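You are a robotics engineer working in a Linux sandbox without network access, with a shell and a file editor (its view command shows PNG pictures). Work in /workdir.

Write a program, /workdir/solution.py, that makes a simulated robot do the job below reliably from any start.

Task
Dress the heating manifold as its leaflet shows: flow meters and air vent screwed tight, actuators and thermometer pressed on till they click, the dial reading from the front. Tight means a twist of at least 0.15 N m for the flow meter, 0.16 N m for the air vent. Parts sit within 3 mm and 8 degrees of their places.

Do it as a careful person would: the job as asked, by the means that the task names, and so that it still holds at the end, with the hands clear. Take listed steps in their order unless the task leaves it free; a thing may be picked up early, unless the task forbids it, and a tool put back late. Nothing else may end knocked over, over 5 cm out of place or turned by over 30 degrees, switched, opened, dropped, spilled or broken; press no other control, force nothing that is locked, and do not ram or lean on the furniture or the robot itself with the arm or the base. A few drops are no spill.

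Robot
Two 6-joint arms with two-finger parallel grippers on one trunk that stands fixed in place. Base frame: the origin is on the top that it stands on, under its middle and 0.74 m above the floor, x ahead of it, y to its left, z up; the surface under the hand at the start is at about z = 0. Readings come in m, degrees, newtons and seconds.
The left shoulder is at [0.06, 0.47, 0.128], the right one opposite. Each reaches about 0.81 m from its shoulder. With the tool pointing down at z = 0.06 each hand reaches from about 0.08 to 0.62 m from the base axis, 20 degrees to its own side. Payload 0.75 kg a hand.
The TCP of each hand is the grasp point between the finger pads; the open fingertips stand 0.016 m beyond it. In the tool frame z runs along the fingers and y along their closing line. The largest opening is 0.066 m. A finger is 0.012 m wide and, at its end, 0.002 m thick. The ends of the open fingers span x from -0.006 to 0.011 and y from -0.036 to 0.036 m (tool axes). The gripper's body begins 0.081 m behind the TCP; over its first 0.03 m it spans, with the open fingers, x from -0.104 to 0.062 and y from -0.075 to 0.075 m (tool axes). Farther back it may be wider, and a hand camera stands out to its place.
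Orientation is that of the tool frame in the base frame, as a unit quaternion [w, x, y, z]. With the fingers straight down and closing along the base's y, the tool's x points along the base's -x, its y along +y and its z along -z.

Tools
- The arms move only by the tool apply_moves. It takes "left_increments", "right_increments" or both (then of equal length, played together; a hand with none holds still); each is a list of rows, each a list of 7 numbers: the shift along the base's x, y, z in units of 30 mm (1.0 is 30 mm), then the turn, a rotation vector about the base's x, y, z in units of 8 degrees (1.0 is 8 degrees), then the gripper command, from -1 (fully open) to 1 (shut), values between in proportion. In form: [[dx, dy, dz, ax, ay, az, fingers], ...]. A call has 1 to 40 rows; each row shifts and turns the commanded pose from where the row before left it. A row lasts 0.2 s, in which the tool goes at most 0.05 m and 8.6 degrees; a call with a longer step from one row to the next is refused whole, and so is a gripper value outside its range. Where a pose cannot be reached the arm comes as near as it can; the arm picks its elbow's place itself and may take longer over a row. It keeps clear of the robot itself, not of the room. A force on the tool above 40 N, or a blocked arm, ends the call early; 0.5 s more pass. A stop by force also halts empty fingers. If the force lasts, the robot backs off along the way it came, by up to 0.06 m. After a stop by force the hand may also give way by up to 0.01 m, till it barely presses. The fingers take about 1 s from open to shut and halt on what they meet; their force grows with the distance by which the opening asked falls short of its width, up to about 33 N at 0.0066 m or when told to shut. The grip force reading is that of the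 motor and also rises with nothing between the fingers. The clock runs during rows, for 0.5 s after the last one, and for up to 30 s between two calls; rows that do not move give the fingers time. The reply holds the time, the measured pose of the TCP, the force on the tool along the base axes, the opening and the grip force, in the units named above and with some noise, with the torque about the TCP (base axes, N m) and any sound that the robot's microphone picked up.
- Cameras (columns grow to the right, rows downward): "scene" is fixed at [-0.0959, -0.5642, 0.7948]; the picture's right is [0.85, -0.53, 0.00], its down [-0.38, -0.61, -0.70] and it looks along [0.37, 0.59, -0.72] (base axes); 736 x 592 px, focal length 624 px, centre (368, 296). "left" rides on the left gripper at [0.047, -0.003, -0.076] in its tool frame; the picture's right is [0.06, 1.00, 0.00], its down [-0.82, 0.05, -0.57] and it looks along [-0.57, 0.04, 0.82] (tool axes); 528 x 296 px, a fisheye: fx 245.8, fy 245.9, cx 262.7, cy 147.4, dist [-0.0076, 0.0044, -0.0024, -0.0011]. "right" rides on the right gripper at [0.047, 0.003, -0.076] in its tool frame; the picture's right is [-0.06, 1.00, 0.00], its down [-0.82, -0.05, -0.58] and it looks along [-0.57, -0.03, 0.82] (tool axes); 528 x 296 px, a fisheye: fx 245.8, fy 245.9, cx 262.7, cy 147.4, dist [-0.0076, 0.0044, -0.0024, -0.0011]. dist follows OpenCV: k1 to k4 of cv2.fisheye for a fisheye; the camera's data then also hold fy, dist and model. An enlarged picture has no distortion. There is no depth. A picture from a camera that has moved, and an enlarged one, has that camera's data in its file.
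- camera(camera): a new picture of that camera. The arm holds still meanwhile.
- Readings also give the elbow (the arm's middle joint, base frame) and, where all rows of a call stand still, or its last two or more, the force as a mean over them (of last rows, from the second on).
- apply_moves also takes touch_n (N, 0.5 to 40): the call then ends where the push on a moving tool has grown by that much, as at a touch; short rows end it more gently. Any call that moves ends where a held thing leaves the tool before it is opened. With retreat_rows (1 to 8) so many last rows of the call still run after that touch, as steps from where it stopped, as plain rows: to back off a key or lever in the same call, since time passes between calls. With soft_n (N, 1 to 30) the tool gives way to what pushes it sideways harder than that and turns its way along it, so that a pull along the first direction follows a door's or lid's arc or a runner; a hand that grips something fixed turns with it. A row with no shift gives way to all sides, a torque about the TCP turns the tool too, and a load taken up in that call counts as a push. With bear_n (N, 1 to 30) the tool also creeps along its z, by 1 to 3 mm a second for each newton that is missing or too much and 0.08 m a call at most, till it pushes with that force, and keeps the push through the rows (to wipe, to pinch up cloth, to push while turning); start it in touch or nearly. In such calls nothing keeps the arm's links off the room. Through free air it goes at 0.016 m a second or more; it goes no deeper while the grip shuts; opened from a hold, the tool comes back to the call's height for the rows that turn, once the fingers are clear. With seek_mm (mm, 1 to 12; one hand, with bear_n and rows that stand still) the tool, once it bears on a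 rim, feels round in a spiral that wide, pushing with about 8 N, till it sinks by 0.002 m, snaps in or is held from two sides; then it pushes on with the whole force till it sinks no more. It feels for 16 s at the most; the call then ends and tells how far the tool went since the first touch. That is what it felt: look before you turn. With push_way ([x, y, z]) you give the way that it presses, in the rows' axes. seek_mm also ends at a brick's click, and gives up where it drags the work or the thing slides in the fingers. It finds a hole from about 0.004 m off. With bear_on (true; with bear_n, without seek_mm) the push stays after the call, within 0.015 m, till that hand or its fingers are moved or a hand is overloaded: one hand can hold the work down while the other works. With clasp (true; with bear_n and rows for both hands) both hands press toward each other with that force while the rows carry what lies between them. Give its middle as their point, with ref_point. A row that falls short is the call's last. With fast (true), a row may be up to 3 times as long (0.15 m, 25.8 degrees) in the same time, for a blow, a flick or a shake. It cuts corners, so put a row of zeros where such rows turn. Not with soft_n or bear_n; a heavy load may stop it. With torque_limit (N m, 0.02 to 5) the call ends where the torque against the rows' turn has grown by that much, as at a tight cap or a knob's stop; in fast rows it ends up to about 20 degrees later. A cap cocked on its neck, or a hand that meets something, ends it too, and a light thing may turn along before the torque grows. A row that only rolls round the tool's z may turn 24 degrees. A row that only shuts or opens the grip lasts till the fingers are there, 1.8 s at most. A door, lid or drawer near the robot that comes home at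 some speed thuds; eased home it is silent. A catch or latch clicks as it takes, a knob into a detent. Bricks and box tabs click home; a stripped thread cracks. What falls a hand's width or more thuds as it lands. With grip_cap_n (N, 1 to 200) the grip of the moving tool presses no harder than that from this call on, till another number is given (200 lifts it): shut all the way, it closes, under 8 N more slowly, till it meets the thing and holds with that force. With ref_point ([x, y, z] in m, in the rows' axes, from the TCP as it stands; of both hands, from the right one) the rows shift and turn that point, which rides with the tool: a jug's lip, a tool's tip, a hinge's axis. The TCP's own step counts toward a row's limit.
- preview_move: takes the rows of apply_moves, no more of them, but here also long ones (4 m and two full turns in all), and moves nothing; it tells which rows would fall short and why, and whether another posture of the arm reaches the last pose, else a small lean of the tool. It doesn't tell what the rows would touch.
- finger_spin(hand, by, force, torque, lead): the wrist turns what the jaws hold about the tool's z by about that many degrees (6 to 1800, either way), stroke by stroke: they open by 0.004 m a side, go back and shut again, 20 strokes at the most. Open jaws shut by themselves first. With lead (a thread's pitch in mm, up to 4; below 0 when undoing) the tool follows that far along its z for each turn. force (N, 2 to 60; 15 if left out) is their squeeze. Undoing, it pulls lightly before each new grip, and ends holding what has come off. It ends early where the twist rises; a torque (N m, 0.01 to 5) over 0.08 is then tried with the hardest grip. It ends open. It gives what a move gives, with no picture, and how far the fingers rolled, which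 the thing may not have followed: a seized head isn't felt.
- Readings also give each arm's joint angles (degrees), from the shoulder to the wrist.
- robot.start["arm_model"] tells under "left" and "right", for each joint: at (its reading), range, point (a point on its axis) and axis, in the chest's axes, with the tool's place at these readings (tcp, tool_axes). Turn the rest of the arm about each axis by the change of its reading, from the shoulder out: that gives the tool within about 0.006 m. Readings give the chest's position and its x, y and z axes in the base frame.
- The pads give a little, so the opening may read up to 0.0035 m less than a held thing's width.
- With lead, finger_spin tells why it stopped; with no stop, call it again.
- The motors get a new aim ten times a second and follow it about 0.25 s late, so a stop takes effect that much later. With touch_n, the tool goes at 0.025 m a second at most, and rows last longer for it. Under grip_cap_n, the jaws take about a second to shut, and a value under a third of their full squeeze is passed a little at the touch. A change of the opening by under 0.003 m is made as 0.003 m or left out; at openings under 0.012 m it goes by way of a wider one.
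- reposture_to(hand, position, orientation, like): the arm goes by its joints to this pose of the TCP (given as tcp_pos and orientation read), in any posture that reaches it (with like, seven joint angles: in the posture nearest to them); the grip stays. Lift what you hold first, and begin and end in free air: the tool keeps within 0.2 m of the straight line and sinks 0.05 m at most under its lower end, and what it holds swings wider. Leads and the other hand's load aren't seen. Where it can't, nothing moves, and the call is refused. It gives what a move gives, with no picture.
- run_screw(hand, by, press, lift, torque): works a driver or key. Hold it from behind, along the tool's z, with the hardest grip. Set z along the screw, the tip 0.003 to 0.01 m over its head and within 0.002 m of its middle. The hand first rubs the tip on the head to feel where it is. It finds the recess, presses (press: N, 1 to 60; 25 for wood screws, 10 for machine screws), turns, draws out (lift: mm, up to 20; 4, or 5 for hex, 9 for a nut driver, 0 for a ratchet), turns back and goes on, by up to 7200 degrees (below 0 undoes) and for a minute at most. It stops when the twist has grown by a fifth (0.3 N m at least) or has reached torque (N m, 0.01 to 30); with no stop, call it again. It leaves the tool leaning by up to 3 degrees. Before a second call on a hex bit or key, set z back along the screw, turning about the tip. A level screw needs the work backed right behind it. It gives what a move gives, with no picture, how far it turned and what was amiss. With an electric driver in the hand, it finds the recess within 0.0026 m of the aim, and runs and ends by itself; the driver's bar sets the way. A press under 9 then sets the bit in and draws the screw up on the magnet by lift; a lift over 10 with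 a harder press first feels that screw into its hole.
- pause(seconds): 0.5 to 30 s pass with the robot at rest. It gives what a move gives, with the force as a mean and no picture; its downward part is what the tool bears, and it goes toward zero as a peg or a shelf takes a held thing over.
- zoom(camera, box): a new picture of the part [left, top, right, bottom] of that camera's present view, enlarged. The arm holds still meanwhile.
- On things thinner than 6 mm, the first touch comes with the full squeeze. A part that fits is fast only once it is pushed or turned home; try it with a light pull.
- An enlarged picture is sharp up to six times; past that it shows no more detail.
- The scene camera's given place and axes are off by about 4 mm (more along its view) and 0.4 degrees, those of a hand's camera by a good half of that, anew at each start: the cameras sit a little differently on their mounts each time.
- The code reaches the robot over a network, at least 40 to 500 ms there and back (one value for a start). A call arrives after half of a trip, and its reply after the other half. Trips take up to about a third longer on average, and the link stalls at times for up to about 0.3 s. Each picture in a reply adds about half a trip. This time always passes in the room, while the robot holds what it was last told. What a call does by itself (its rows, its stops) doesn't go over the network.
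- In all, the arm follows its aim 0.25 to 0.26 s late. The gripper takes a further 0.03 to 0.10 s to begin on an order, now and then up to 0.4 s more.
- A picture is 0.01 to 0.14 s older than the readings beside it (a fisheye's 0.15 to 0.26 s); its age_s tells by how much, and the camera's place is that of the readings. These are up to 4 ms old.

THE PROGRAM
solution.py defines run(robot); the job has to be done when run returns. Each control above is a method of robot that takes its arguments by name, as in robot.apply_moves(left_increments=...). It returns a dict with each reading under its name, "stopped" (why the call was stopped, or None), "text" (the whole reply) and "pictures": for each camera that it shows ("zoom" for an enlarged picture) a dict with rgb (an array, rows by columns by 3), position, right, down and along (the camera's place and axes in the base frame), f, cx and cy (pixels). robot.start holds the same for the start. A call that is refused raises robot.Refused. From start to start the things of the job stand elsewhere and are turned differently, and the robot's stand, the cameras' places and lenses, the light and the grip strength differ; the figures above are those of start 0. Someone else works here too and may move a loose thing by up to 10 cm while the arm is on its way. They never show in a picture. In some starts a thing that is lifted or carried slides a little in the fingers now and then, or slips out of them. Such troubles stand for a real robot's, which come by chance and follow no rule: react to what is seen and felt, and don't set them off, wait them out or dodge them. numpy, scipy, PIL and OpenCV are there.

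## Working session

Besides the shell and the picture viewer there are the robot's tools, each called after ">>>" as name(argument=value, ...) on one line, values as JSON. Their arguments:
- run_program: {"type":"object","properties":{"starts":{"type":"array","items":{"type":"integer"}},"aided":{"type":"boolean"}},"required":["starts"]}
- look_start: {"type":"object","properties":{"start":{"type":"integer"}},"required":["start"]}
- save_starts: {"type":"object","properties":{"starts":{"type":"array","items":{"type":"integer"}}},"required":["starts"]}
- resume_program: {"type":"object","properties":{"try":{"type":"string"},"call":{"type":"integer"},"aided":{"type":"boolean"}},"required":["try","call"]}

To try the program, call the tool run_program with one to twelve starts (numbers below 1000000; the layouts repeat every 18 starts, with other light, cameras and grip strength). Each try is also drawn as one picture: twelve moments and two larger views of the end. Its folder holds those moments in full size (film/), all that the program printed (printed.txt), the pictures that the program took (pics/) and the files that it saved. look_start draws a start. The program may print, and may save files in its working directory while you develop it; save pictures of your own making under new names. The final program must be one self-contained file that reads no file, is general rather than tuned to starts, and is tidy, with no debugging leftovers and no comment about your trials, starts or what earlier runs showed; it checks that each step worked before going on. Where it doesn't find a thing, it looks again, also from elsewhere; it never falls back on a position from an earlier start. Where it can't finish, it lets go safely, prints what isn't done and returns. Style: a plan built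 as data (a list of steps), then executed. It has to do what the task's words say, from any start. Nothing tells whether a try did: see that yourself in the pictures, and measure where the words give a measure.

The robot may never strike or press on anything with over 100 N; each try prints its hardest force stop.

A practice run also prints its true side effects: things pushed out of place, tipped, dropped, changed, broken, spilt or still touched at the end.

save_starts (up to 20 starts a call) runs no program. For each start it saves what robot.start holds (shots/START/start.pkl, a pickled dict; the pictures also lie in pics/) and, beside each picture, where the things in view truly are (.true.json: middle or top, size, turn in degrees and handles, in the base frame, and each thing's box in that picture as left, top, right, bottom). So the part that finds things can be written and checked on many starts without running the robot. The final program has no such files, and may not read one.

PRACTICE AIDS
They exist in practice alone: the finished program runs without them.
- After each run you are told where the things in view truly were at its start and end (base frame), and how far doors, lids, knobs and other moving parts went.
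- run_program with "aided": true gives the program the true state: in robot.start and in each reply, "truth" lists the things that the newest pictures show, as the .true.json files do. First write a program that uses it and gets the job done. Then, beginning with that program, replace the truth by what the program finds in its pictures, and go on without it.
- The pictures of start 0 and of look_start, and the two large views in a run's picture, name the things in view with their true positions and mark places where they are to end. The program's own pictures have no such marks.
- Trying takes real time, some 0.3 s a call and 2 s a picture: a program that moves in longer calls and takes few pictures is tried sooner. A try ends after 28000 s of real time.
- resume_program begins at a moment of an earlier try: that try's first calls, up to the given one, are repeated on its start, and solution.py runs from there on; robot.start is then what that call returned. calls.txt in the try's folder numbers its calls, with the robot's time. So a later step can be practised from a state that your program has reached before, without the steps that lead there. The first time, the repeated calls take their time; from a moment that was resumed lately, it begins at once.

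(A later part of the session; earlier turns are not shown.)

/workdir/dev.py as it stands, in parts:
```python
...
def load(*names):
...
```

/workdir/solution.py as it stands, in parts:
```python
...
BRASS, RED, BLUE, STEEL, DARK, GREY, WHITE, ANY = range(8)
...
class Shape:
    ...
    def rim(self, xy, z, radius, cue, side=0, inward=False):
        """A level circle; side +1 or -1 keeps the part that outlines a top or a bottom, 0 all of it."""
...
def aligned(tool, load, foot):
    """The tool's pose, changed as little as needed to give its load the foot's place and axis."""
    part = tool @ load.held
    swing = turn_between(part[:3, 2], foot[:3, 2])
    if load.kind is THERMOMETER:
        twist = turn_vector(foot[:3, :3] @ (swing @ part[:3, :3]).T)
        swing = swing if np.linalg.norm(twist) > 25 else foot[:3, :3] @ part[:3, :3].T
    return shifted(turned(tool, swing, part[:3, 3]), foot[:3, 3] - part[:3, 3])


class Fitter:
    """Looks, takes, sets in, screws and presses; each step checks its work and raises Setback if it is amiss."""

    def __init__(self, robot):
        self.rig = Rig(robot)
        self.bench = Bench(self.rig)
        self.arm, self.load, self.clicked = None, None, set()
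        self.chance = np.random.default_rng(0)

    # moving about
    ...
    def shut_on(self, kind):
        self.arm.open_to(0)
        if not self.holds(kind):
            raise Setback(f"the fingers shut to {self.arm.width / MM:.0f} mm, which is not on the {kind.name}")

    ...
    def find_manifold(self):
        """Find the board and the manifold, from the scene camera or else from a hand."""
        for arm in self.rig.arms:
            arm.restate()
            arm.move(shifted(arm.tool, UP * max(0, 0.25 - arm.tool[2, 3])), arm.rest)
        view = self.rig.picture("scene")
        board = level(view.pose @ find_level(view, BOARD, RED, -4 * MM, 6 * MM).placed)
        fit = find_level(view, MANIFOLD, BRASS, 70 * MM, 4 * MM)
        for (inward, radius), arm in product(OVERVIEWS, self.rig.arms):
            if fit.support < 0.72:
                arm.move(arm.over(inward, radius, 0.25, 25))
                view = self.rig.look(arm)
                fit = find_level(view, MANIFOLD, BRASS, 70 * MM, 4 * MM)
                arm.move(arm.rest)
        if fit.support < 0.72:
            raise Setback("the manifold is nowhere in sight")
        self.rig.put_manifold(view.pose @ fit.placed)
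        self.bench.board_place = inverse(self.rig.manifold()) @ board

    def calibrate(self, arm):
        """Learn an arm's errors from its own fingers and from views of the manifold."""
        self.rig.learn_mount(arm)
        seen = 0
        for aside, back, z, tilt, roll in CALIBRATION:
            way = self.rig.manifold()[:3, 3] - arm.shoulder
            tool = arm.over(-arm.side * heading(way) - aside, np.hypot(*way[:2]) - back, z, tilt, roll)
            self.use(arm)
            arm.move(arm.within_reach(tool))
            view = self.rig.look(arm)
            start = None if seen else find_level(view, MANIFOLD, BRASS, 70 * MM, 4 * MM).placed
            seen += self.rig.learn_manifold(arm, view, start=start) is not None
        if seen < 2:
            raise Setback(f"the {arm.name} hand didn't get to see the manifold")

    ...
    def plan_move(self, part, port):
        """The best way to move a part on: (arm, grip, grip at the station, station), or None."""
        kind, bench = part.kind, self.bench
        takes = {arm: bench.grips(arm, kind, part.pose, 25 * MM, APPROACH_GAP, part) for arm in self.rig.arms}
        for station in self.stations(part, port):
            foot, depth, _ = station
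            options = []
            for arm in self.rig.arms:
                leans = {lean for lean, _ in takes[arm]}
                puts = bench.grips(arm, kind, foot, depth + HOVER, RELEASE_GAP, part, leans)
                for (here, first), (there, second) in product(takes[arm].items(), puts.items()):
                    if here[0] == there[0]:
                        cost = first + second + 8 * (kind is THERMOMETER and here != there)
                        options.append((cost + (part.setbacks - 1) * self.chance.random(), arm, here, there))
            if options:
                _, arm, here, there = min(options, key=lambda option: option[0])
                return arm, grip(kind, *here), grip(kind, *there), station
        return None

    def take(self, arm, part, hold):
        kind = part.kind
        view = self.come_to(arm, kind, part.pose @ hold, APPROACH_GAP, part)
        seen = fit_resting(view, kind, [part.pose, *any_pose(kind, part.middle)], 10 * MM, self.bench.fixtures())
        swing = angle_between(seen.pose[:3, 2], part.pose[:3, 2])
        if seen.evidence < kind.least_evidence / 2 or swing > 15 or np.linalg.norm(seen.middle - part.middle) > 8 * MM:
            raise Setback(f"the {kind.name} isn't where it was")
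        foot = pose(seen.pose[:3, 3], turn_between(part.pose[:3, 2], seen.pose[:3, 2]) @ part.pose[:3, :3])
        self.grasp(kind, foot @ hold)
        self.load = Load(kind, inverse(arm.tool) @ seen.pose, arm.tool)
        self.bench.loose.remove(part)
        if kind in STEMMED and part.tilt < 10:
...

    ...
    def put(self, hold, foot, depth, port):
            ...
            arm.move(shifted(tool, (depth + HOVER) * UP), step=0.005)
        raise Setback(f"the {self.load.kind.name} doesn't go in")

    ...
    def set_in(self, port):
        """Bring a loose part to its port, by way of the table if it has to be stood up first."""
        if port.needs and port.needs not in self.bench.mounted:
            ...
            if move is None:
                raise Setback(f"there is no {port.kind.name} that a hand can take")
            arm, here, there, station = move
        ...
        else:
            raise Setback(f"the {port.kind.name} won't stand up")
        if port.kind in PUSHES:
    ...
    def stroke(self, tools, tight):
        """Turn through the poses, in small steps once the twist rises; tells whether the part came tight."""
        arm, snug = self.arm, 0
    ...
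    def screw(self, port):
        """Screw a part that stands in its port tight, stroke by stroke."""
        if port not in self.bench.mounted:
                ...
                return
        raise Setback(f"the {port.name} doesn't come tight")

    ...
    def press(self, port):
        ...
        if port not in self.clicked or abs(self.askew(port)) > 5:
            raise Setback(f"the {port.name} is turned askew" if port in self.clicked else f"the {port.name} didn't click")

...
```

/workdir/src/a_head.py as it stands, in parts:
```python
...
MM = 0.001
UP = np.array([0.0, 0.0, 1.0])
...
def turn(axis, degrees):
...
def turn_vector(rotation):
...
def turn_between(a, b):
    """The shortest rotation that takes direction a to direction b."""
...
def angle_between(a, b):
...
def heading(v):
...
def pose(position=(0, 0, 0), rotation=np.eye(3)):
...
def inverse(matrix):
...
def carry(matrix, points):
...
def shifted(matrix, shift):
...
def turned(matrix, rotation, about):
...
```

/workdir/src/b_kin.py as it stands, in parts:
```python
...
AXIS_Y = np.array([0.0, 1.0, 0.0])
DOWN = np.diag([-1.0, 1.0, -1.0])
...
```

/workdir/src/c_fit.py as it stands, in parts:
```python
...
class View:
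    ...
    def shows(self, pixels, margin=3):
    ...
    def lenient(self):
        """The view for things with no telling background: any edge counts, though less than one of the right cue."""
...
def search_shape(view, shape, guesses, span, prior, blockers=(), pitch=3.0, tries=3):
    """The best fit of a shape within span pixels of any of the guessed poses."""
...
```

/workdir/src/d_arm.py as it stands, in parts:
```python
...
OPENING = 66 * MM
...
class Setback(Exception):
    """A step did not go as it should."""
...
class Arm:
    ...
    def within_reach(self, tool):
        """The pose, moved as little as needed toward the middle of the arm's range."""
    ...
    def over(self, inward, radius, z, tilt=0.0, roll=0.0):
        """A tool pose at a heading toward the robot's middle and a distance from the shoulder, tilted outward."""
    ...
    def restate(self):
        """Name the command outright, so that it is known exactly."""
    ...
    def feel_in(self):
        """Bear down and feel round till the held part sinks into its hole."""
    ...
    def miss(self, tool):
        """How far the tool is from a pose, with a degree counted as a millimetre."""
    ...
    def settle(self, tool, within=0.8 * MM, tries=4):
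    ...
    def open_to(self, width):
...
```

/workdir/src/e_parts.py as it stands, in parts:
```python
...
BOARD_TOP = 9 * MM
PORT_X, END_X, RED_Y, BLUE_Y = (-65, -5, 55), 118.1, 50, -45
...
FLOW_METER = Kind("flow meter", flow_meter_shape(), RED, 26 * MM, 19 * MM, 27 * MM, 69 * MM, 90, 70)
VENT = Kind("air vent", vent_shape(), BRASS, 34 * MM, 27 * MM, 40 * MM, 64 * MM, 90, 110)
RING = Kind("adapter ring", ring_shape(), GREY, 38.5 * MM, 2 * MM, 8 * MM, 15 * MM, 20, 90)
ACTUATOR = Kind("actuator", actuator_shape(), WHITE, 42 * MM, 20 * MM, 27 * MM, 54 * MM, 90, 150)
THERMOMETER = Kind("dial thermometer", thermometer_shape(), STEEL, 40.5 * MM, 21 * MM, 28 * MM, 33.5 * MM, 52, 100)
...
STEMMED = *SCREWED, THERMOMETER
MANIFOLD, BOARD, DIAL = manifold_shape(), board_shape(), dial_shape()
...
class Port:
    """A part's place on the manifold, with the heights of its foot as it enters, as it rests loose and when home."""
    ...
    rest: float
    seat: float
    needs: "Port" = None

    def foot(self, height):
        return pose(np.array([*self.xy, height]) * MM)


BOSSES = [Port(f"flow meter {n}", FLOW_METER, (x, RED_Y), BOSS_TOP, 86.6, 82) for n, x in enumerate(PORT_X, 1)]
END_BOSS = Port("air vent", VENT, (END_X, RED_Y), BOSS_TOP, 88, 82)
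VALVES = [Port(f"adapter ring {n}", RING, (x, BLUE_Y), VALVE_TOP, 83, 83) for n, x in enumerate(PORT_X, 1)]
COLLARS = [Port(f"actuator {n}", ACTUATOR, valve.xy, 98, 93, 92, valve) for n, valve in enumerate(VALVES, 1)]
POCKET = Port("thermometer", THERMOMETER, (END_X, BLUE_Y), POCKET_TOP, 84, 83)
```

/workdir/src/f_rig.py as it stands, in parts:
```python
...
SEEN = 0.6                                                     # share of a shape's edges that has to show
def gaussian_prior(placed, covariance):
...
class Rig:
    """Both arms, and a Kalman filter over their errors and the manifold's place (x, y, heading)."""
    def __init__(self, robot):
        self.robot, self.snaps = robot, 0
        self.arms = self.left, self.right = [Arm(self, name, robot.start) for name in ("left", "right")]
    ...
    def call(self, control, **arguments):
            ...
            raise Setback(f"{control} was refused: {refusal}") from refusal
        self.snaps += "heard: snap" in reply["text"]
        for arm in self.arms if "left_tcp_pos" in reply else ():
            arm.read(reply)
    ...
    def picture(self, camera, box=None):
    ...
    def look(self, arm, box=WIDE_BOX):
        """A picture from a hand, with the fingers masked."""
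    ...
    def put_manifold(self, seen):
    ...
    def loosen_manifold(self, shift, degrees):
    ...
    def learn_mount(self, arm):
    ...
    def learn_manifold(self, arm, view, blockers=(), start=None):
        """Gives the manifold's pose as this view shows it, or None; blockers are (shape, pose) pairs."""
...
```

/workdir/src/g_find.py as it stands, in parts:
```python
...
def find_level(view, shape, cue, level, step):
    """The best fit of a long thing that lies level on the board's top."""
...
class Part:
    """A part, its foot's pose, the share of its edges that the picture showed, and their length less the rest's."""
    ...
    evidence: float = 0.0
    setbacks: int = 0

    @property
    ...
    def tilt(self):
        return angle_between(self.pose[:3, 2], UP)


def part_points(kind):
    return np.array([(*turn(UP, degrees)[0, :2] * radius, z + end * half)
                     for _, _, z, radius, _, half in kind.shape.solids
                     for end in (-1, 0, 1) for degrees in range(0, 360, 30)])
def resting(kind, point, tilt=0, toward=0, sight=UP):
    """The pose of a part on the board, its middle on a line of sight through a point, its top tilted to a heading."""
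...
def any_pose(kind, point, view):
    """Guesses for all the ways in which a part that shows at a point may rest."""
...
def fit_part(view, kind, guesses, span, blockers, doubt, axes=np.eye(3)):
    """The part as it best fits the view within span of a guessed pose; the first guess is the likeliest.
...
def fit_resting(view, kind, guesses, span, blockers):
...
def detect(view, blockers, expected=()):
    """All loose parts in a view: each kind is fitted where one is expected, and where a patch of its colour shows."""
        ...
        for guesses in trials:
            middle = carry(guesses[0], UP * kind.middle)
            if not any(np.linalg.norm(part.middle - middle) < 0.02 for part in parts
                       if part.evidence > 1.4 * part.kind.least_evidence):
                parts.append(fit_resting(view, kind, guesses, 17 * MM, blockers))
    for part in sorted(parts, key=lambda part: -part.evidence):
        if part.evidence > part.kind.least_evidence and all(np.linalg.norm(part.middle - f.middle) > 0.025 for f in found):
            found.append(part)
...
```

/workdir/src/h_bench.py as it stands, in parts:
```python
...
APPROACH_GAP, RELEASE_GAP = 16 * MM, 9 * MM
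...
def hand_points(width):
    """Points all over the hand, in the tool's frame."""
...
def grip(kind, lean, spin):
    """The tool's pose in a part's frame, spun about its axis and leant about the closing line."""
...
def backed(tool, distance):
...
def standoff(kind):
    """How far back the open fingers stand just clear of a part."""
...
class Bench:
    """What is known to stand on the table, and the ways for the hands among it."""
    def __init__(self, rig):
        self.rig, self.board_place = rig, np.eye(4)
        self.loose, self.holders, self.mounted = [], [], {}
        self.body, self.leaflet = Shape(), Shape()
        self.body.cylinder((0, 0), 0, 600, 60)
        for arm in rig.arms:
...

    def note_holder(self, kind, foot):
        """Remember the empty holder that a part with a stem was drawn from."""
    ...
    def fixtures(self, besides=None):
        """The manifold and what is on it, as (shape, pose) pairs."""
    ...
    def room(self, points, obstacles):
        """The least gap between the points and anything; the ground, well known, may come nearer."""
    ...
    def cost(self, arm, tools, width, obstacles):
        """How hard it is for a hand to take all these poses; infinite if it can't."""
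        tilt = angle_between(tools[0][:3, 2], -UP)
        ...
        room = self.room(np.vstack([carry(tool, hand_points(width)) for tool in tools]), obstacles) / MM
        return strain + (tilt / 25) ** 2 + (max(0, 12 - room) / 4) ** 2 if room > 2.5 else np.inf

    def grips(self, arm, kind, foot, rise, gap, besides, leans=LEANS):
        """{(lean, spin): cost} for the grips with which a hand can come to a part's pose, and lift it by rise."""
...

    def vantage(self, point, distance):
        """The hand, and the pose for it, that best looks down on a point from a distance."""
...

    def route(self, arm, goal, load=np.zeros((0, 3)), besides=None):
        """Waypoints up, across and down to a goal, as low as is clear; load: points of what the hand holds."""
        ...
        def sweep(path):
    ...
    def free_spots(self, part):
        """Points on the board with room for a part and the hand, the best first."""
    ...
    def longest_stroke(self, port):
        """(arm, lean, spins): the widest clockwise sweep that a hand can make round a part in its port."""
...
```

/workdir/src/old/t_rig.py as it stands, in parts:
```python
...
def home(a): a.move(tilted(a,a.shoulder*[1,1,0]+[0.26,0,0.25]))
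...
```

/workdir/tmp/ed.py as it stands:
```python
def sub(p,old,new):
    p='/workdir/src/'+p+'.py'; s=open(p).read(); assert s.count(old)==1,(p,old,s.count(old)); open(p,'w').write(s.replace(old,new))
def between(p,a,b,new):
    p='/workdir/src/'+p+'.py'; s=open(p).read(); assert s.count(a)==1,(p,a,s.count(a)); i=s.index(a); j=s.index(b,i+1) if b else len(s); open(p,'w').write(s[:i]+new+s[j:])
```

```bash
cd /workdir/tmp && OMP_NUM_THREADS=1 python3 slip.py 2>&1 | cut -c1-170; python3 - <<'E'
import json,glob,numpy as np
for s in range(18):
    T={}
    for f in glob.glob(f'/workdir/shots/{s}/pics/*.true.json'):
        d=json.load(open(f)); d=d['things'] if isinstance(d,dict) else d
        for t in d: T.setdefault(t['name'],t)
    b=[t for k,t in T.items() if 'board' in k][0]
    print(s,[ (k[:14],np.round(t['centre'],3).tolist(),round(t['yaw']),round(t['tilt'])) for k,t in T.items() if 'leaf' in k or 'board' in k or 'manif' in k])
print({k:t.get('size') for k,t in T.items()})
E
```

```text
027_start4
  459 1019.8 apply 8 [392.8 412.4  41.3] w 58.0 [([0.392, 0.406, 0.03], 91)] 
  460 1021.6 apply 2 [392.7 412.2  41.2] w 40.3 [([0.392, 0.405, 0.03], 91)] 
  461 1023.7 apply 7 [391.8 413.3  65.3] w 40.3 [([0.391, 0.406, 0.054], 91)] 
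  462 1025.8 apply 33 [381.1 407.2 152.4] w 0.0 [([0.374, 0.26, 0.03], 91)] stopped in row 6 (le
  463 1026.8 repos 0 [381.3 407.2 152.5] w 0.0 [([0.374, 0.26, 0.03], 91)] 
  464 1027.7 repos 0 [381.3 407.2 152.5] w 0.0 [([0.374, 0.26, 0.03], 91)] 
027_start5
  155 393.4 apply 6 [ 387.  -337.3   79.9] w 42.0 [([0.391, -0.337, 0.049], 0)] 
  156 396.0 apply 9 [ 386.9 -338.7   46.9] w 42.0 [([0.391, -0.337, 0.049], 0)] 
  157 397.6 apply 2 [ 387.  -338.7   46.5] w 24.5 [([0.391, -0.337, 0.049], 0)] 
  158 399.7 apply 7 [ 387.  -338.4   68.5] w 13.4 [([0.39, -0.337, 0.054], 0)] stopped in row 5 (ri
  159 400.7 repos 0 [ 387.  -338.4   68.5] w 13.4 [([0.39, -0.337, 0.054], 0)] 
  160 401.7 repos 0 [ 387.  -338.4   68.6] w 13.4 [([0.39, -0.337, 0.054], 0)] 
027_start7
  576 1357.2 apply 3 [382.7 277.6  49.4] w 58.1 [([0.385, 0.275, 0.036], 0)] 
  577 1358.6 apply 2 [382.6 277.7  49.3] w 40.7 [([0.385, 0.275, 0.036], 0)] 
  578 1360.6 apply 7 [381.5 279.   75.3] w 40.7 [([0.384, 0.276, 0.062], 0)] 
  579 1362.8 apply 17 [357.5 193.9 173.9] w 0.0 [([0.385, 0.2, 0.036], 0)] stopped in row 6 (le
  580 1363.6 repos 0 [357.  194.  173.8] w 0.0 [([0.385, 0.2, 0.036], 0)] 
  581 1364.3 repos 0 [357.  193.6 173.9] w 0.0 [([0.385, 0.2, 0.036], 0)] 
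027_start10
  425 974.4 apply 7 [389.4  87.2  47.1] w 57.5 [([0.387, 0.087, 0.036], 0)] 
  426 976.0 apply 2 [389.5  85.7  47.5] w 40.5 [([0.387, 0.085, 0.036], 0)] 
  427 978.1 apply 7 [389.1  87.1  71. ] w 40.5 [([0.386, 0.087, 0.06], 0)] 
  428 980.0 apply 14 [374.9  56.8 168.2] w 0.0 [([0.389, 0.095, 0.036], 0)] stopped in row 5 (le
  429 980.9 repos 0 [374.7  57.  168.3] w 0.0 [([0.389, 0.095, 0.036], 0)] 
  430 981.8 repos 0 [374.7  56.9 168.4] w 0.0 [([0.389, 0.095, 0.036], 0)] 
[{'name': 'flow meter', 'centre': [0.395, -0.343, 0.049], 'size': [0.026, 0.026, 0.069], 'yaw': -90.0, 'tilt': 0, 'foot_top_z': [0.014, 0.083]}]
0 [('heating manifo', [0.313, 0.009, 0.061], -18, 0), ('manifold kit b', [0.344, -0.005, 0.017], -91, 0), ('manifold leafl', [0.623, 0.086, 0.133], -90, 0)]
1 [('heating manifo', [0.313, -0.027, 0.061], -91, 0), ('manifold kit b', [0.333, -0.027, 0.017], -91, 0), ('manifold leafl', [0.651, -0.055, 0.133], -89, 0)]
2 [('heating manifo', [0.316, 0.041, 0.061], -11, 0), ('manifold kit b', [0.345, -0.005, 0.017], -90, 0), ('manifold leafl', [0.637, -0.006, 0.133], -91, 0)]
3 [('heating manifo', [0.326, 0.037, 0.061], 0, 0), ('manifold kit b', [0.345, -0.005, 0.017], -90, 0), ('manifold leafl', [0.618, 0.048, 0.133], -92, 0)]
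4 [('heating manifo', [0.321, -0.01, 0.061], -91, 0), ('manifold kit b', [0.341, -0.01, 0.017], -91, 0), ('manifold leafl', [0.643, 0.085, 0.133], -92, 0)]
5 [('heating manifo', [0.322, -0.111, 0.061], -90, 0), ('manifold kit b', [0.342, -0.111, 0.017], -90, 0), ('manifold leafl', [0.643, -0.094, 0.133], -84, 0)]
6 [('heating manifo', [0.307, -0.062, 0.061], 10, 0), ('manifold kit b', [0.345, -0.005, 0.017], -90, 0), ('manifold leafl', [0.636, -0.062, 0.133], -90, 0)]
7 [('heating manifo', [0.335, -0.02, 0.061], -103, 0), ('manifold kit b', [0.345, -0.005, 0.017], -90, 0), ('manifold leafl', [0.628, -0.108, 0.133], -90, 0)]
8 [('heating manifo', [0.32, -0.017, 0.061], -91, 0), ('manifold kit b', [0.34, -0.017, 0.017], -91, 0), ('manifold leafl', [0.655, -0.042, 0.133], -96, 0)]
9 [('heating manifo', [0.31, -0.045, 0.061], -171, 0), ('manifold kit b', [0.335, -0.029, 0.017], -90, 0), ('manifold leafl', [0.645, -0.078, 0.133], -87, 0)]
10 [('heating manifo', [0.326, -0.118, 0.061], -90, 0), ('manifold kit b', [0.346, -0.118, 0.017], -90, 0), ('manifold leafl', [0.636, -0.132, 0.133], -96, 0)]
11 [('heating manifo', [0.318, 0.028, 0.061], -176, 0), ('manifold kit b', [0.335, -0.022, 0.017], -92, 0), ('manifold leafl', [0.643, -0.092, 0.133], -84, 0)]
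12 [('heating manifo', [0.325, -0.005, 0.061], -90, 0), ('manifold kit b', [0.345, -0.005, 0.017], -90, 0), ('manifold leafl', [0.642, 0.059, 0.133], -97, 0)]
13 [('heating manifo', [0.331, -0.023, 0.061], -178, 0), ('manifold kit b', [0.345, -0.005, 0.017], -90, 0), ('manifold leafl', [0.65, 0.026, 0.133], -93, 0)]
14 [('heating manifo', [0.311, -0.017, 0.061], -89, 0), ('manifold kit b', [0.331, -0.017, 0.017], -89, 0), ('manifold leafl', [0.623, 0.041, 0.133], -95, 0)]
15 [('heating manifo', [0.311, -0.016, 0.061], -91, 0), ('manifold kit b', [0.331, -0.016, 0.017], -91, 0), ('manifold leafl', [0.621, 0.089, 0.133], -85, 0)]
16 [('heating manifo', [0.317, -0.045, 0.061], 10, 0), ('manifold kit b', [0.345, -0.005, 0.017], -90, 0), ('manifold leafl', [0.654, 0.006, 0.133], -89, 0)]
17 [('heating manifo', [0.325, -0.005, 0.061], -90, 0), ('manifold kit b', [0.345, -0.005, 0.017], -90, 0), ('manifold leafl', [0.639, 0.077, 0.133], -91, 0)]
{'heating manifold': [0.33, 0.17, 0.103], 'adapter ring': [0.038, 0.038, 0.015], 'actuator': [0.042, 0.042, 0.054], 'flow meter': [0.026, 0.026, 0.069], 'air vent': [0.034, 0.034, 0.064], 'dial thermometer': [0.041, 0.041, 0.034], 'manifold kit board': [0.84, 0.3, 0.033], 'manifold leaflet': [0.42, 0.193, 0.265]}
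```

```bash
cd /workdir && cp src/i_steps.py src/old/i_steps_v1.py && cp src/j_plan.py src/old/j_plan_v1.py && cat > src/i_steps.py <<'E'
# ---------------------------------------------------------------- the steps of the job

OVERVIEWS = ((58, 0.28), (45, 0.25), (70, 0.3))                # degrees inward and m from a shoulder
SURVEYS = (((55, 0.4), (55, 0.24), (15, 0.3)), ((74, 0.33), (30, 0.43), (-10, 0.2), (65, 0.47), (0, 0.43), (74, 0.2)))
CALIBRATION = ((0, 0.25, 0.25, 25, 0), (7, 0.08, 0.19, 0, 50), (0, 0.03, 0.2, 15, 0))
PUSHES = {ACTUATOR: (12, 17, 22, 27), THERMOMETER: (8, 12, 16)}  # N
SNUG, TIGHT = 0.16, 0.3                                        # N m, with the thread's own friction
MOST_TURNS, MOST_REGRIPS = 7, 5
HOVER, CAUGHT, HOLDER_DEPTH = 13 * MM, 2.5 * MM, 20 * MM
STRAIGHT = 4                                                   # degrees that a dial may be turned


@dataclass
class Station:
    """Where a part is set down: its foot's pose there, how deep it goes in, and the port if it is one."""
    foot: np.ndarray
    depth: float = 0.0
    port: Port = None


@dataclass
class Load:
    """A part in a hand: its pose in the tool's frame, where it was taken from and where it goes."""
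    kind: Kind
    held: np.ndarray
    origin: Station
    goal: Station = None


def level(matrix):
    return pose([*matrix[:2, 3], BOARD_TOP], turn(UP, heading(matrix[:3, 0])))


def aligned(tool, load, foot):
    """The tool's pose, changed as little as needed to give its load the foot's place and axis."""
    part = tool @ load.held
    swing = turn_between(part[:3, 2], foot[:3, 2])
    if load.kind is THERMOMETER:
        twist = turn_vector(foot[:3, :3] @ (swing @ part[:3, :3]).T)
        swing = swing if np.linalg.norm(twist) > 25 else foot[:3, :3] @ part[:3, :3].T
    return shifted(turned(tool, swing, part[:3, 3]), foot[:3, 3] - part[:3, 3])


def askew(kind, foot):
    """How far a part on the manifold is turned from reading from the front."""
    return heading(foot[:3, 0]) if kind is THERMOMETER else 0.0


class Fitter:
    """Looks, takes, sets in, screws and presses; each step checks its work and raises Setback if it is amiss."""

    def __init__(self, robot):
        self.rig = Rig(robot)
        self.bench = Bench(self.rig)
        self.arm, self.load, self.doubted, self.pressed = None, None, None, set()

    # moving about

    def park(self):
        if self.arm:
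            self.go(self.arm, self.arm.rest)
            self.arm = None

    def use(self, arm):
        if arm is not self.arm:
            self.park()
        self.arm = arm

    def go(self, arm, goal, besides=None):
        self.use(arm)
        load = carry(self.load.held, part_points(self.load.kind)) if self.load else np.zeros((0, 3))
        arm.move(*self.bench.route(arm, goal, load, besides))

    def look_from(self, arm, tool, opening=OPENING, besides=None):
        self.go(arm, tool, besides)
        arm.open_to(opening)
        return self.rig.look(arm)

    def grasp(self, kind, tool):
        """From just short of a grip, line up with it, go in and shut."""
        self.arm.settle(backed(tool, standoff(kind)), 4 * MM, 1)
        self.arm.settle(backed(tool, 0.6 * standoff(kind)), 1.5 * MM, 3)
        self.arm.move(tool, step=0.006)
        self.arm.settle(tool, 1.8 * MM, 2)
        self.shut_on(kind)

    def shut_on(self, kind):
        self.arm.open_to(0)
        if not self.holds(kind):
            raise Setback(f"the fingers shut to {self.arm.width / MM:.0f} mm, which is not on the {kind.name}")

    def holds(self, kind):
        return -4.5 * MM < self.arm.width - kind.width < 2.5 * MM

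    def let_go(self, kind):
        self.arm.open_to(kind.width + RELEASE_GAP)
        self.load = None
        self.arm.move(self.arm.within_reach(backed(self.arm.tool, standoff(kind))), step=0.01)

    # looking

    def find_manifold(self):
        """Find the board and the manifold, from the scene camera or else from a hand."""
        for arm in self.rig.arms:
            arm.restate()
            arm.move(shifted(arm.tool, UP * max(0, 0.25 - arm.tool[2, 3])), arm.rest)
        view = self.rig.picture("scene")
        board = level(view.pose @ find_level(view, BOARD, RED, -4 * MM, 6 * MM).placed)
        fit = find_level(view, MANIFOLD, BRASS, 70 * MM, 4 * MM)
        for (inward, radius), arm in product(OVERVIEWS, self.rig.arms):
            if fit.support < 0.72:
                arm.move(arm.over(inward, radius, 0.25, 25))
                view = self.rig.look(arm)
                fit = find_level(view, MANIFOLD, BRASS, 70 * MM, 4 * MM)
                arm.move(arm.rest)
        if fit.support < 0.72:
            raise Setback("the manifold is nowhere in sight")
        self.rig.put_manifold(view.pose @ fit.placed)
        self.bench.board_place = inverse(self.rig.manifold()) @ board

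    def calibrate(self, arm):
        """Learn an arm's errors from its own fingers and from views of the manifold."""
        self.rig.learn_mount(arm)
        seen = 0
        for aside, back, z, tilt, roll in CALIBRATION:
            way = self.rig.manifold()[:3, 3] - arm.shoulder
            tool = arm.over(-arm.side * heading(way) - aside, np.hypot(*way[:2]) - back, z, tilt, roll)
            self.use(arm)
            arm.move(arm.within_reach(tool))
            view = self.rig.look(arm)
            start = None if seen else find_level(view, MANIFOLD, BRASS, 70 * MM, 4 * MM).placed
            seen += self.rig.learn_manifold(arm, view, start=start) is not None
        if seen < 2:
            raise Setback(f"the {arm.name} hand didn't get to see the manifold")

    def observe(self, view, expected=()):
        """Note the loose parts that a view shows, in place of those expected and of what else was known there."""
        found = detect(view, self.bench.fixtures(), expected)
        self.bench.loose = found + [part for part in self.bench.loose if not part.among([*found, *expected])]
        return found

    def see_board(self, view):
        eye = inverse(view.pose)
        guess = eye @ self.bench.board
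        prior = gaussian_prior(guess, np.diag([0.03, 0.03, 0.002, 0.005, 0.005, 0.02]) ** 2)
        blockers = [(shape, eye @ where) for shape, where in self.bench.fixtures()]
        fit = search_shape(view, BOARD, [guess], 0.1 * view.f, prior, blockers)
        if fit.support > SEEN and fit.count > 40:
            self.bench.board_place = inverse(self.rig.manifold()) @ level(view.pose @ fit.placed)

    def search(self):
        """Yields at once, and then after each look over the table from another place."""
        yield
        for places, arm in product(SURVEYS, sorted(self.rig.arms, key=lambda arm: arm is not self.arm)):
            for inward, radius in places:
                roll = self.bench.chance.uniform(-15, 15)
                view = self.look_from(arm, arm.within_reach(arm.over(inward, radius, 0.26, 0, roll)))
                self.see_board(view)
                self.observe(view)
                yield

    def survey(self, wanted):
        """Search till so many of each kind are known; what stays unseen is looked for again when it is needed."""
        for _ in self.search():
            if all(len(self.bench.handiest(kind)) >= count for kind, count in wanted.items()):
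                break

    def inspect(self, part):
        """Look closely where a part was; gives it as it lies now, or None."""
        part.tries += 1
        vantage = self.bench.vantage(part.middle)
        found = self.observe(self.look_from(*vantage), [part]) if vantage else []
        seen = min((new for new in found if new.kind is part.kind and new.among([part], 0.12)), default=None,
                   key=lambda new: np.linalg.norm(new.middle - part.middle))
        if seen:
            seen.tries = part.tries
        return seen

    def see_load(self, view):
        """Measure how the part sits in the fingers, if enough of it shows."""
        load, tool = self.load, self.arm.tool
        part = fit_part(view.lenient(), load.kind, [tool @ load.held], 10 * MM, self.bench.fixtures(),
                        (3, 1.2, 3, 1.5, 5, 1.5), tool[:3, :3])
        if part.support > 0.5:
            load.held = inverse(tool) @ part.pose

    def see_manifold(self, view):
        blockers = self.bench.fixtures()[1:]
        if self.load:
            blockers.append((self.load.kind.shape, self.arm.tool @ self.load.held))
        self.rig.loosen_manifold(1 * MM, 0.3)
        seen = self.rig.learn_manifold(self.arm, view, blockers)
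        return self.rig.manifold() if seen is None else seen

    def see_mounted(self, port, view, home=False):
        """Check that a part stands in its port, or even is home; gives the manifold's pose as the view shows it."""
        manifold, known = self.see_manifold(view), self.bench.mounted[port]
        guesses = [manifold @ port.foot(height, heading(known[:3, 0]))
                   for height in np.linspace(port.seat, port.rest, 1 + round((port.rest - port.seat) / 3))]
        part = fit_part(view.lenient(), port.kind, guesses, 8 * MM,
                        [(MANIFOLD, manifold), *self.bench.fixtures(port)[1:]], (1.5, 1.5, 3, 2, 2, 20))
        foot = inverse(manifold) @ part.pose
        if part.support < 0.5 or not port.holds(foot) or home and foot[2, 3] / MM > port.seat + 3:
            self.doubted = port
            raise Setback(f"the {port.name} doesn't show in its place")
        self.bench.mounted[port] = port.foot(foot[2, 3] / MM, heading(foot[:3, 0]))
        return manifold

    def clicked(self):
        """Whether the part that is being pressed on has been heard to click."""
        return self.rig.clicks > len(self.pressed)

    # taking and putting

    def stations(self, part, port):
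        """Where to bring a part: to its port, else upright, else laid toward a shoulder."""
        kind, spots = part.kind, self.bench.free_spots(part)[:10]
        if part.tilt < 45 or kind in STEMMED:
            yield Station(self.rig.manifold() @ port.foot(port.rest), (port.mouth - port.rest) * MM, port)
        if kind in STEMMED:
            yield from (Station(foot, HOLDER_DEPTH) for owner, foot in self.bench.holders if owner is kind)
        else:
            yield from (Station(resting(kind, spot)) for spot in spots)
        for spot in spots if part.tilt > 45 else ():
            arm = min(self.rig.arms, key=lambda arm: np.linalg.norm(arm.shoulder - spot))
            yield Station(resting(kind, spot, 90, heading(arm.shoulder - spot) + 35 * arm.side))

    def plan_move(self, part, port):
        """The best way to move a part on: (arm, grip, grip at the station, station), or None."""
        kind, bench = part.kind, self.bench
        takes = {arm: bench.grips(arm, kind, part.pose, 25 * MM, APPROACH_GAP, part) for arm in self.rig.arms}
        for station in self.stations(part, port):
            options = []
            for arm in self.rig.arms:
                leans = {lean for lean, _ in takes[arm]}
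                puts = bench.grips(arm, kind, station.foot, station.depth + HOVER, RELEASE_GAP, part, leans)
                options += [(first + second + 8 * (kind is THERMOMETER and here != there), arm, here, there)
                            for (here, first), (there, second) in product(takes[arm].items(), puts.items())
                            if here[0] == there[0]]
            if options:
                _, arm, here, there = min(options, key=lambda option: option[0])
                return arm, grip(kind, *here), grip(kind, *there), station
        return None

    def choose(self, port):
        """A loose part for a port, and its move. The search goes on while no known part can be taken."""
        tried = []
        for _ in self.search():
            for known in self.bench.handiest(port.kind):
                part = None if known.among(tried) else self.inspect(known)
                move = part and self.plan_move(part, port)
                if move:
                    return part, *move
                tried += [known, part or known]
        raise Setback(f"there is no {port.kind.name} that a hand can take")

    def take(self, arm, part, hold):
        kind, others = part.kind, [(other.kind.shape, other.pose) for other in self.bench.loose if other is not part]
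        view = self.look_from(arm, backed(part.pose @ hold, standoff(kind)), kind.width + APPROACH_GAP, part)
        seen = fit_resting(view, kind, [part.pose, *any_pose(kind, part.middle, view)], 14 * MM,
                           self.bench.fixtures() + others)
        swing = angle_between(seen.pose[:3, 2], part.pose[:3, 2])
        if seen.evidence < kind.least_evidence / 2 or swing > 15 or not seen.among([part], 12 * MM):
            self.observe(view)
            raise Setback(f"the {kind.name} isn't where it was")
        foot = pose(seen.pose[:3, 3], turn_between(part.pose[:3, 2], seen.pose[:3, 2]) @ part.pose[:3, :3])
        self.grasp(kind, foot @ hold)
        in_holder = kind in STEMMED and part.tilt < 10 and foot[2, 3] < 0.04
        self.load = Load(kind, inverse(arm.tool) @ seen.pose, Station(seen.pose, HOLDER_DEPTH * in_holder))
        self.bench.loose.remove(part)
        if in_holder:
            self.bench.note_holder(kind, foot)
        arm.move(shifted(arm.tool, 25 * MM * UP), step=0.008)

    def aim(self, tool):
        """Hold the load over its station; gives the tool's pose that brings it home."""
        arm, load, port, foot = self.arm, self.load, self.load.goal.port, self.load.goal.foot
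        for _ in range(4):
            view = self.rig.look(arm)
            self.see_load(view)
            tool = aligned(tool, load, self.see_manifold(view) @ port.foot(port.rest) if port else foot)
            if port and self.bench.room(carry(tool, hand_points(load.kind.width)), self.bench.obstacles()) < 0:
                raise Setback(f"the {load.kind.name} has slid too far in the fingers")
            hover = shifted(tool, (load.goal.depth + HOVER) * UP)
            if arm.miss(hover) < 5 * MM:
                break
            arm.move(hover, step=0.01)
        return tool

    def sink(self, tool):
        """Go down to a pose, aiming a little deeper; tells whether the load let the hand get there."""
        for _ in range(2):
            self.arm.move(shifted(tool, -1.5 * MM * UP), step=0.003)
            if self.arm.tool[2, 3] - tool[2, 3] < CAUGHT or self.clicked():
                return True
        return False

    def lower(self, tool, depth):
        """Bring the load down; tells whether it went in. If it catches, a stem is tried anew and a sleeve felt on."""
        arm, above = self.arm, shifted(tool, (depth + 4 * MM) * UP)
        stages = [shifted(tool, (depth - 6 * MM) * UP)] * int(depth > 7 * MM) + [tool]
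        for _ in range(3):
            arm.move(above, step=0.005)
            arm.settle(above, 1 * MM, 2)
            if all(self.sink(stage) for stage in stages) or not depth:
                return True
            if self.load.kind not in STEMMED:
                arm.feel_in()
                return arm.tool[2, 3] - tool[2, 3] < CAUGHT or self.clicked()
        return False

    def push_home(self, kind, tool):
        """Press harder and harder; tells whether the part has clicked."""
        tool = shifted(tool, (self.arm.tool - tool)[:3, 3] * [1, 1, 0])
        for force in PUSHES[kind]:
            if not self.clicked():
                self.arm.move(tool, push=force)
        return self.clicked()

    def entered(self, port, tool):
        """Whether the load is truly in its port: a push fit that stands straight has to click, all else is looked at."""
        arm, load = self.arm, self.load
        if load.kind in PUSHES and abs(askew(load.kind, inverse(self.rig.manifold()) @ arm.tool @ load.held)) < STRAIGHT:
            return self.push_home(load.kind, tool)
        view = self.rig.look(arm)
        self.see_load(view)
        return port.holds(inverse(self.see_manifold(view)) @ arm.tool @ load.held) or self.clicked()

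    def put(self, hold, station):
        """Carry the load to a station, set it in and let go, looking anew whenever it catches on the rim."""
        arm, tool, hover = self.arm, station.foot @ hold, (station.depth + HOVER) * UP
        self.load.goal = station
        self.go(arm, shifted(tool, hover))
        for _ in range(3):
            tool = self.aim(tool)
            if self.lower(tool, station.depth) and (not station.port or self.entered(station.port, tool)):
                return self.release()
            arm.move(shifted(tool, hover), step=0.005)
        raise Setback(f"the {self.load.kind.name} doesn't go in")

    def release(self):
        """Leave the load where it stands."""
        arm, load, port = self.arm, self.load, self.load.goal.port
        arm.restate()
        foot = arm.tool @ load.held
        if port:
            self.bench.mounted[port] = port.foot(port.rest, heading((inverse(self.rig.manifold()) @ foot)[:3, 0]))
        else:
            self.bench.loose.append(Part(load.kind, foot, evidence=np.inf))
        self.let_go(load.kind)
        if port:
            self.see_mounted(port, self.rig.look(arm))

    def set_in(self, port):
        """Bring a loose part to its port, by way of the table if it has to be stood up first."""
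        for _ in range(MOST_REGRIPS):
            if port in self.bench.mounted:
                return
            part, arm, here, there, station = self.choose(port)
            self.take(arm, part, here)
            self.put(there, station)
        if port not in self.bench.mounted:
            raise Setback(f"the {port.kind.name} won't stand up")

    # fastening

    def regrip(self, arm, port, hold):
        """Take hold of a part that stands in its port; gives the manifold's pose."""
        kind = port.kind
        view = self.look_from(arm, backed(self.rig.manifold() @ hold, standoff(kind)), kind.width + RELEASE_GAP, port)
        manifold = self.see_mounted(port, view)
        self.grasp(kind, manifold @ hold)
        return manifold

    def stroke(self, tools, tight):
        """Turn through the poses, in small steps once the twist rises; tells whether the part came tight."""
        arm, snug = self.arm, 0
        if not arm.sweep(tools[1:], 12, torque_limit=SNUG)["stopped"] and arm.twist < SNUG:
            return False
        for tool in tools[min(np.argmin([arm.miss(tool) for tool in tools]) + 1, len(tools) - 1):]:
            arm.sweep([tool], 12)
            snug += arm.twist > SNUG
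            if arm.twist > tight or snug > 10:
                return True
        return False

    def screw(self, port):
        """Screw a part that stands in its port tight, stroke by stroke."""
        self.set_in(port)
        kind, (arm, lean, spins) = port.kind, self.bench.longest_stroke(port)
        spins = np.linspace(spins[0], spins[-1], 1 + (spins[0] - spins[-1]) // 6)
        holds = [port.foot(port.seat + 2) @ grip(kind, lean, spin) for spin in spins]
        for count in range(int(MOST_TURNS * 360 / np.ptp(spins)) + 1):
            if count % 6 == 0:
                tools = self.regrip(arm, port, holds[0]) @ holds
            else:
                arm.open_to(kind.width + RELEASE_GAP)
                arm.sweep(tools[-2::-1], 23)
                arm.settle(tools[0], 2 * MM, 2)
                self.shut_on(kind)
            tight = self.stroke(tools, TIGHT + 0.3 * np.sin(np.radians(abs(lean))))
            if tight or count % 6 == 5:
                self.let_go(kind)
            if tight:
                self.see_mounted(port, self.rig.look(arm), home=True)
                return
        raise Setback(f"the {port.name} doesn't come tight")

    def adjust(self, port):
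        """Take a push fit in its port again, turn it toward straight, and once it is so press it home."""
        kind, foot = port.kind, self.rig.manifold() @ port.foot(port.seat)
        wanted = -askew(kind, self.bench.mounted[port])
        change, arm, (lean, spin) = self.bench.turning_grip(port, foot, wanted)
        manifold = self.regrip(arm, port, port.foot(port.seat) @ grip(kind, lean, spin))
        wanted = -askew(kind, self.bench.mounted[port])
        change = np.clip(wanted, -abs(change) - 5, abs(change) + 5)
        tools = [manifold @ port.foot(port.seat, share * change) @ grip(kind, lean, spin)
                 for share in np.linspace(0, 1, 9)[1:]]
        arm.move(*tools)
        self.bench.mounted[port] = port.foot(port.seat, change - wanted)
        if change == wanted:
            self.push_home(kind, tools[-1])
        arm.restate()
        self.let_go(kind)
        self.see_mounted(port, self.rig.look(arm))

    def press(self, port):
        """See to it that a push fit has clicked, and that a dial reads from the front."""
        self.set_in(port)
        for _ in range(MOST_REGRIPS):
            if self.clicked() and abs(askew(port.kind, self.bench.mounted[port])) < STRAIGHT:
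                self.pressed.add(port)
                return
            self.adjust(port)
        raise Setback(f"the {port.name} is turned askew" if self.clicked() else f"the {port.name} doesn't click")

    # after a setback

    def put_back(self):
        """Set the load down where it came from, or else on a free spot."""
        load = self.load
        if load.goal is load.origin:
            part = Part(load.kind, load.origin.foot)
            spot = self.bench.free_spots(part)[0]
            load.origin = Station(resting(load.kind, spot, part.tilt, heading(part.pose[:3, 2])))
        self.put(inverse(load.held), load.origin)

    def recheck(self, port):
        """Take a second look at a part that didn't show in its port; if it isn't there, it counts as loose."""
        foot = self.rig.manifold() @ self.bench.mounted[port]
        view = self.look_from(*self.bench.vantage(carry(foot, UP * port.kind.middle), 0.09))
        try:
            self.see_mounted(port, view)
        except Setback:
            del self.bench.mounted[port]
            self.observe(view, [Part(port.kind, foot)])
        self.doubted = None

    def recover(self):
        """Set down what the hand carries, or let go of what it grips, draw it clear, and settle any doubt."""
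        arm, load = self.arm, self.load
        if arm is None:
            return
        arm.restate()
        if load and self.clicked():
            self.release()
        elif load and self.holds(load.kind):
            self.put_back()
        elif load:
            self.bench.loose.append(Part(load.kind, resting(load.kind, arm.tool[:3, 3]), evidence=np.inf))
            self.load = None
        if arm.fingers > 0.9:
            arm.open_to(arm.width + RELEASE_GAP)
            arm.move(arm.within_reach(backed(arm.tool, 0.04 * (arm.tool[2, 3] < 0.17))), step=0.01)
        if self.doubted:
            self.recheck(self.doubted)


E
cat > src/j_plan.py <<'E'
# ---------------------------------------------------------------- the plan

TRIES = 7


@dataclass
class Step:
    """One of a Fitter's methods, and what it works on."""
    name: str
    action: object
    arguments: tuple = ()


def preparation(fitter):
    return [Step("find the manifold", fitter.find_manifold),
            *(Step(f"calibrate the {arm.name} arm", fitter.calibrate, (arm,)) for arm in fitter.rig.arms),
            Step("find the parts", fitter.survey, ({FLOW_METER: 3, VENT: 1, RING: 3, ACTUATOR: 3, THERMOMETER: 1},))]


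def far_first(fitter, ports):
    """Ports in the order in which the arm that brings their parts doesn't reach over what it has set."""
    parts = [part.middle for part in fitter.bench.handiest(ports[0].kind)] or [np.zeros(3)]
    arm = min(fitter.rig.arms, key=lambda arm: np.linalg.norm(arm.shoulder - np.mean(parts, 0)))
    return sorted(ports, key=lambda port: -np.linalg.norm((fitter.rig.manifold() @ port.foot(0))[:3, 3] - arm.shoulder))


def leaflet(fitter):
    """The leaflet's steps, in its order."""
    set_in, screw, press = ("set in", fitter.set_in), ("screw tight", fitter.screw), ("press home", fitter.press)
    stages = [(BOSSES, [set_in, screw]), ([END_BOSS], [set_in, screw]), (VALVES, [set_in]),
              (COLLARS, [set_in, press]), ([POCKET], [set_in, press])]
    return [Step(f"{verb} the {port.name}", action, (port,))
            for ports, actions in stages for port in far_first(fitter, ports) for verb, action in actions]


def ending(fitter):
    return [Step("let go", fitter.recover), Step("draw the hands clear", fitter.park)]


def attempt(fitter, step):
    """Try a step till it is done, recovering from each setback and choosing more freely after it."""
    for setbacks in range(TRIES):
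        fitter.bench.whim = 10 * setbacks
        try:
            if setbacks:
                fitter.recover()
            step.action(*step.arguments)
            return True
        except Setback as setback:
            print(f"{step.name}: {setback}")
    return False


def execute(fitter, steps):
    """Run steps in their order till one fails; gives those that aren't done."""
    for number, step in enumerate(steps):
        if not attempt(fitter, step):
            return steps[number:]
    return []


def run(robot):
    fitter = Fitter(robot)
    undone = execute(fitter, preparation(fitter))
    undone += leaflet(fitter) if undone else execute(fitter, leaflet(fitter))
    undone += execute(fitter, ending(fitter))
    print("Not done: " + "; ".join(step.name for step in undone) if undone else "The manifold is dressed.")
E
cd tmp && python3 - <<'E'
from ed import *
sub('e_parts','''    seat: float
    needs: "Port" = None

    def foot(self, height):
        return pose(np.array([*self.xy, height]) * MM)
''','''    seat: float

    def foot(self, height, spin=0.0):
        return pose(np.array([*self.xy, height]) * MM, turn(UP, spin))

    def holds(self, foot):
        """Whether a foot's pose on the manifold is that of a part that has entered this port."""
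        return (np.linalg.norm(foot[:2, 3] / MM - self.xy) < 3.5
                and foot[2, 3] / MM < self.rest + np.clip(0.6 * (self.mouth - self.rest), 3.5, 4.5))
''')
sub('e_parts','''Port(f"actuator {n}", ACTUATOR, valve.xy, 98, 93, 92, valve) for n, valve in enumerate(VALVES, 1)]''','''Port(f"actuator {n}", ACTUATOR, (x, BLUE_Y), 98, 93, 92) for n, x in enumerate(PORT_X, 1)]''')
sub('f_rig','self.robot, self.snaps = robot, 0','self.robot, self.clicks = robot, 0')
sub('f_rig','''        self.snaps += "heard: snap" in reply["text"]
''','''        heard = str(reply.get("heard"))
        self.clicks += heard.count("snap") - heard.count("pop")
''')
sub('g_find','''    setbacks: int = 0
''','''    tries: int = 0
''')
sub('g_find','''        return angle_between(self.pose[:3, 2], UP)

''','''        return angle_between(self.pose[:3, 2], UP)

    def among(self, parts, within=25 * MM):
        return any(np.linalg.norm(self.middle - part.middle) < within for part in parts)

''')
sub('g_find','''        if part.evidence > part.kind.least_evidence and all(np.linalg.norm(part.middle - f.middle) > 0.025 for f in found):''','''        if part.evidence > part.kind.least_evidence and not part.among(found):''')
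sub('g_find','''            middle = carry(guesses[0], UP * kind.middle)
            if not any(np.linalg.norm(part.middle - middle) < 0.02 for part in parts
                       if part.evidence > 1.4 * part.kind.least_evidence):
''','''            sure = [part for part in parts if part.evidence > 1.4 * part.kind.least_evidence]
            if not Part(kind, guesses[0]).among(sure, 20 * MM):
''')
sub('h_bench','''        self.loose, self.holders, self.mounted = [], [], {}
''','''        self.loose, self.holders, self.mounted = [], [], {}
        self.chance, self.whim = np.random.default_rng(0), 0.0
''')
sub('h_bench','''    def note_holder(self''','''    def handiest(self, kind):
        """The loose parts of a kind; one that has failed twice waits, and one that stands comes before one that lies."""
        return sorted((part for part in self.loose if part.kind is kind),
                      key=lambda part: (part.tries // 2, part.tilt > 45, -part.tries, -part.evidence))

    def note_holder(self''')
sub('h_bench','''        """How hard it is for a hand to take all these poses; infinite if it can't."""''','''        """How hard it is for a hand to take all these poses, give or take a whim; infinite if it can't."""''')
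sub('h_bench','''        return strain + (tilt / 25) ** 2 + (max(0, 12 - room) / 4) ** 2 if room > 2.5 else np.inf
''','''        crowding = (max(0, 12 - room) / 4) ** 2 if room > 2.5 else np.inf
        return strain + (tilt / 25) ** 2 + crowding + self.whim * self.chance.random()
''')
between('h_bench','    def vantage(','    def route(','''    def turning_grip(self, port, foot, degrees):
        """(degrees, arm, (lean, spin)): the best grip for turning a part in its port by as much of that as it can."""
        for most, options in ((60, []), (30, []), (15, [])):
            change = np.clip(degrees, -most, most)
            for arm in self.rig.arms:
                starts, ends = (self.grips(arm, port.kind, foot @ pose(rotation=turn(UP, spin)), 0, RELEASE_GAP, port)
                                for spin in (0, change))
                options += [(cost + ends[key], arm, key) for key, cost in starts.items() if key in ends]
            if options:
                return change, *min(options, key=lambda option: option[0])[1:]
        raise Setback(f"no hand can take the {port.name}")

    def vantage(self, point, nearest=0.13):
        """The hand, and the pose for it, that best looks down on a point from a distance; None if there is none."""
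        obstacles = self.obstacles()
        for distance in (nearest, nearest + 0.05):
            options = [(arm, backed(pose(point, turn(UP, spin) @ turn(AXIS_Y, lean) @ DOWN), distance))
                       for arm in self.rig.arms for lean in (0, 15, -15, 30, -30) for spin in range(0, 360, 30)]
            costs = [self.cost(arm, [tool, backed(tool, -0.02)], OPENING, obstacles) for arm, tool in options]
            if min(costs) < np.inf:
                return options[np.argmin(costs)]
        return None

''')
E
```

```text
(no output)
```

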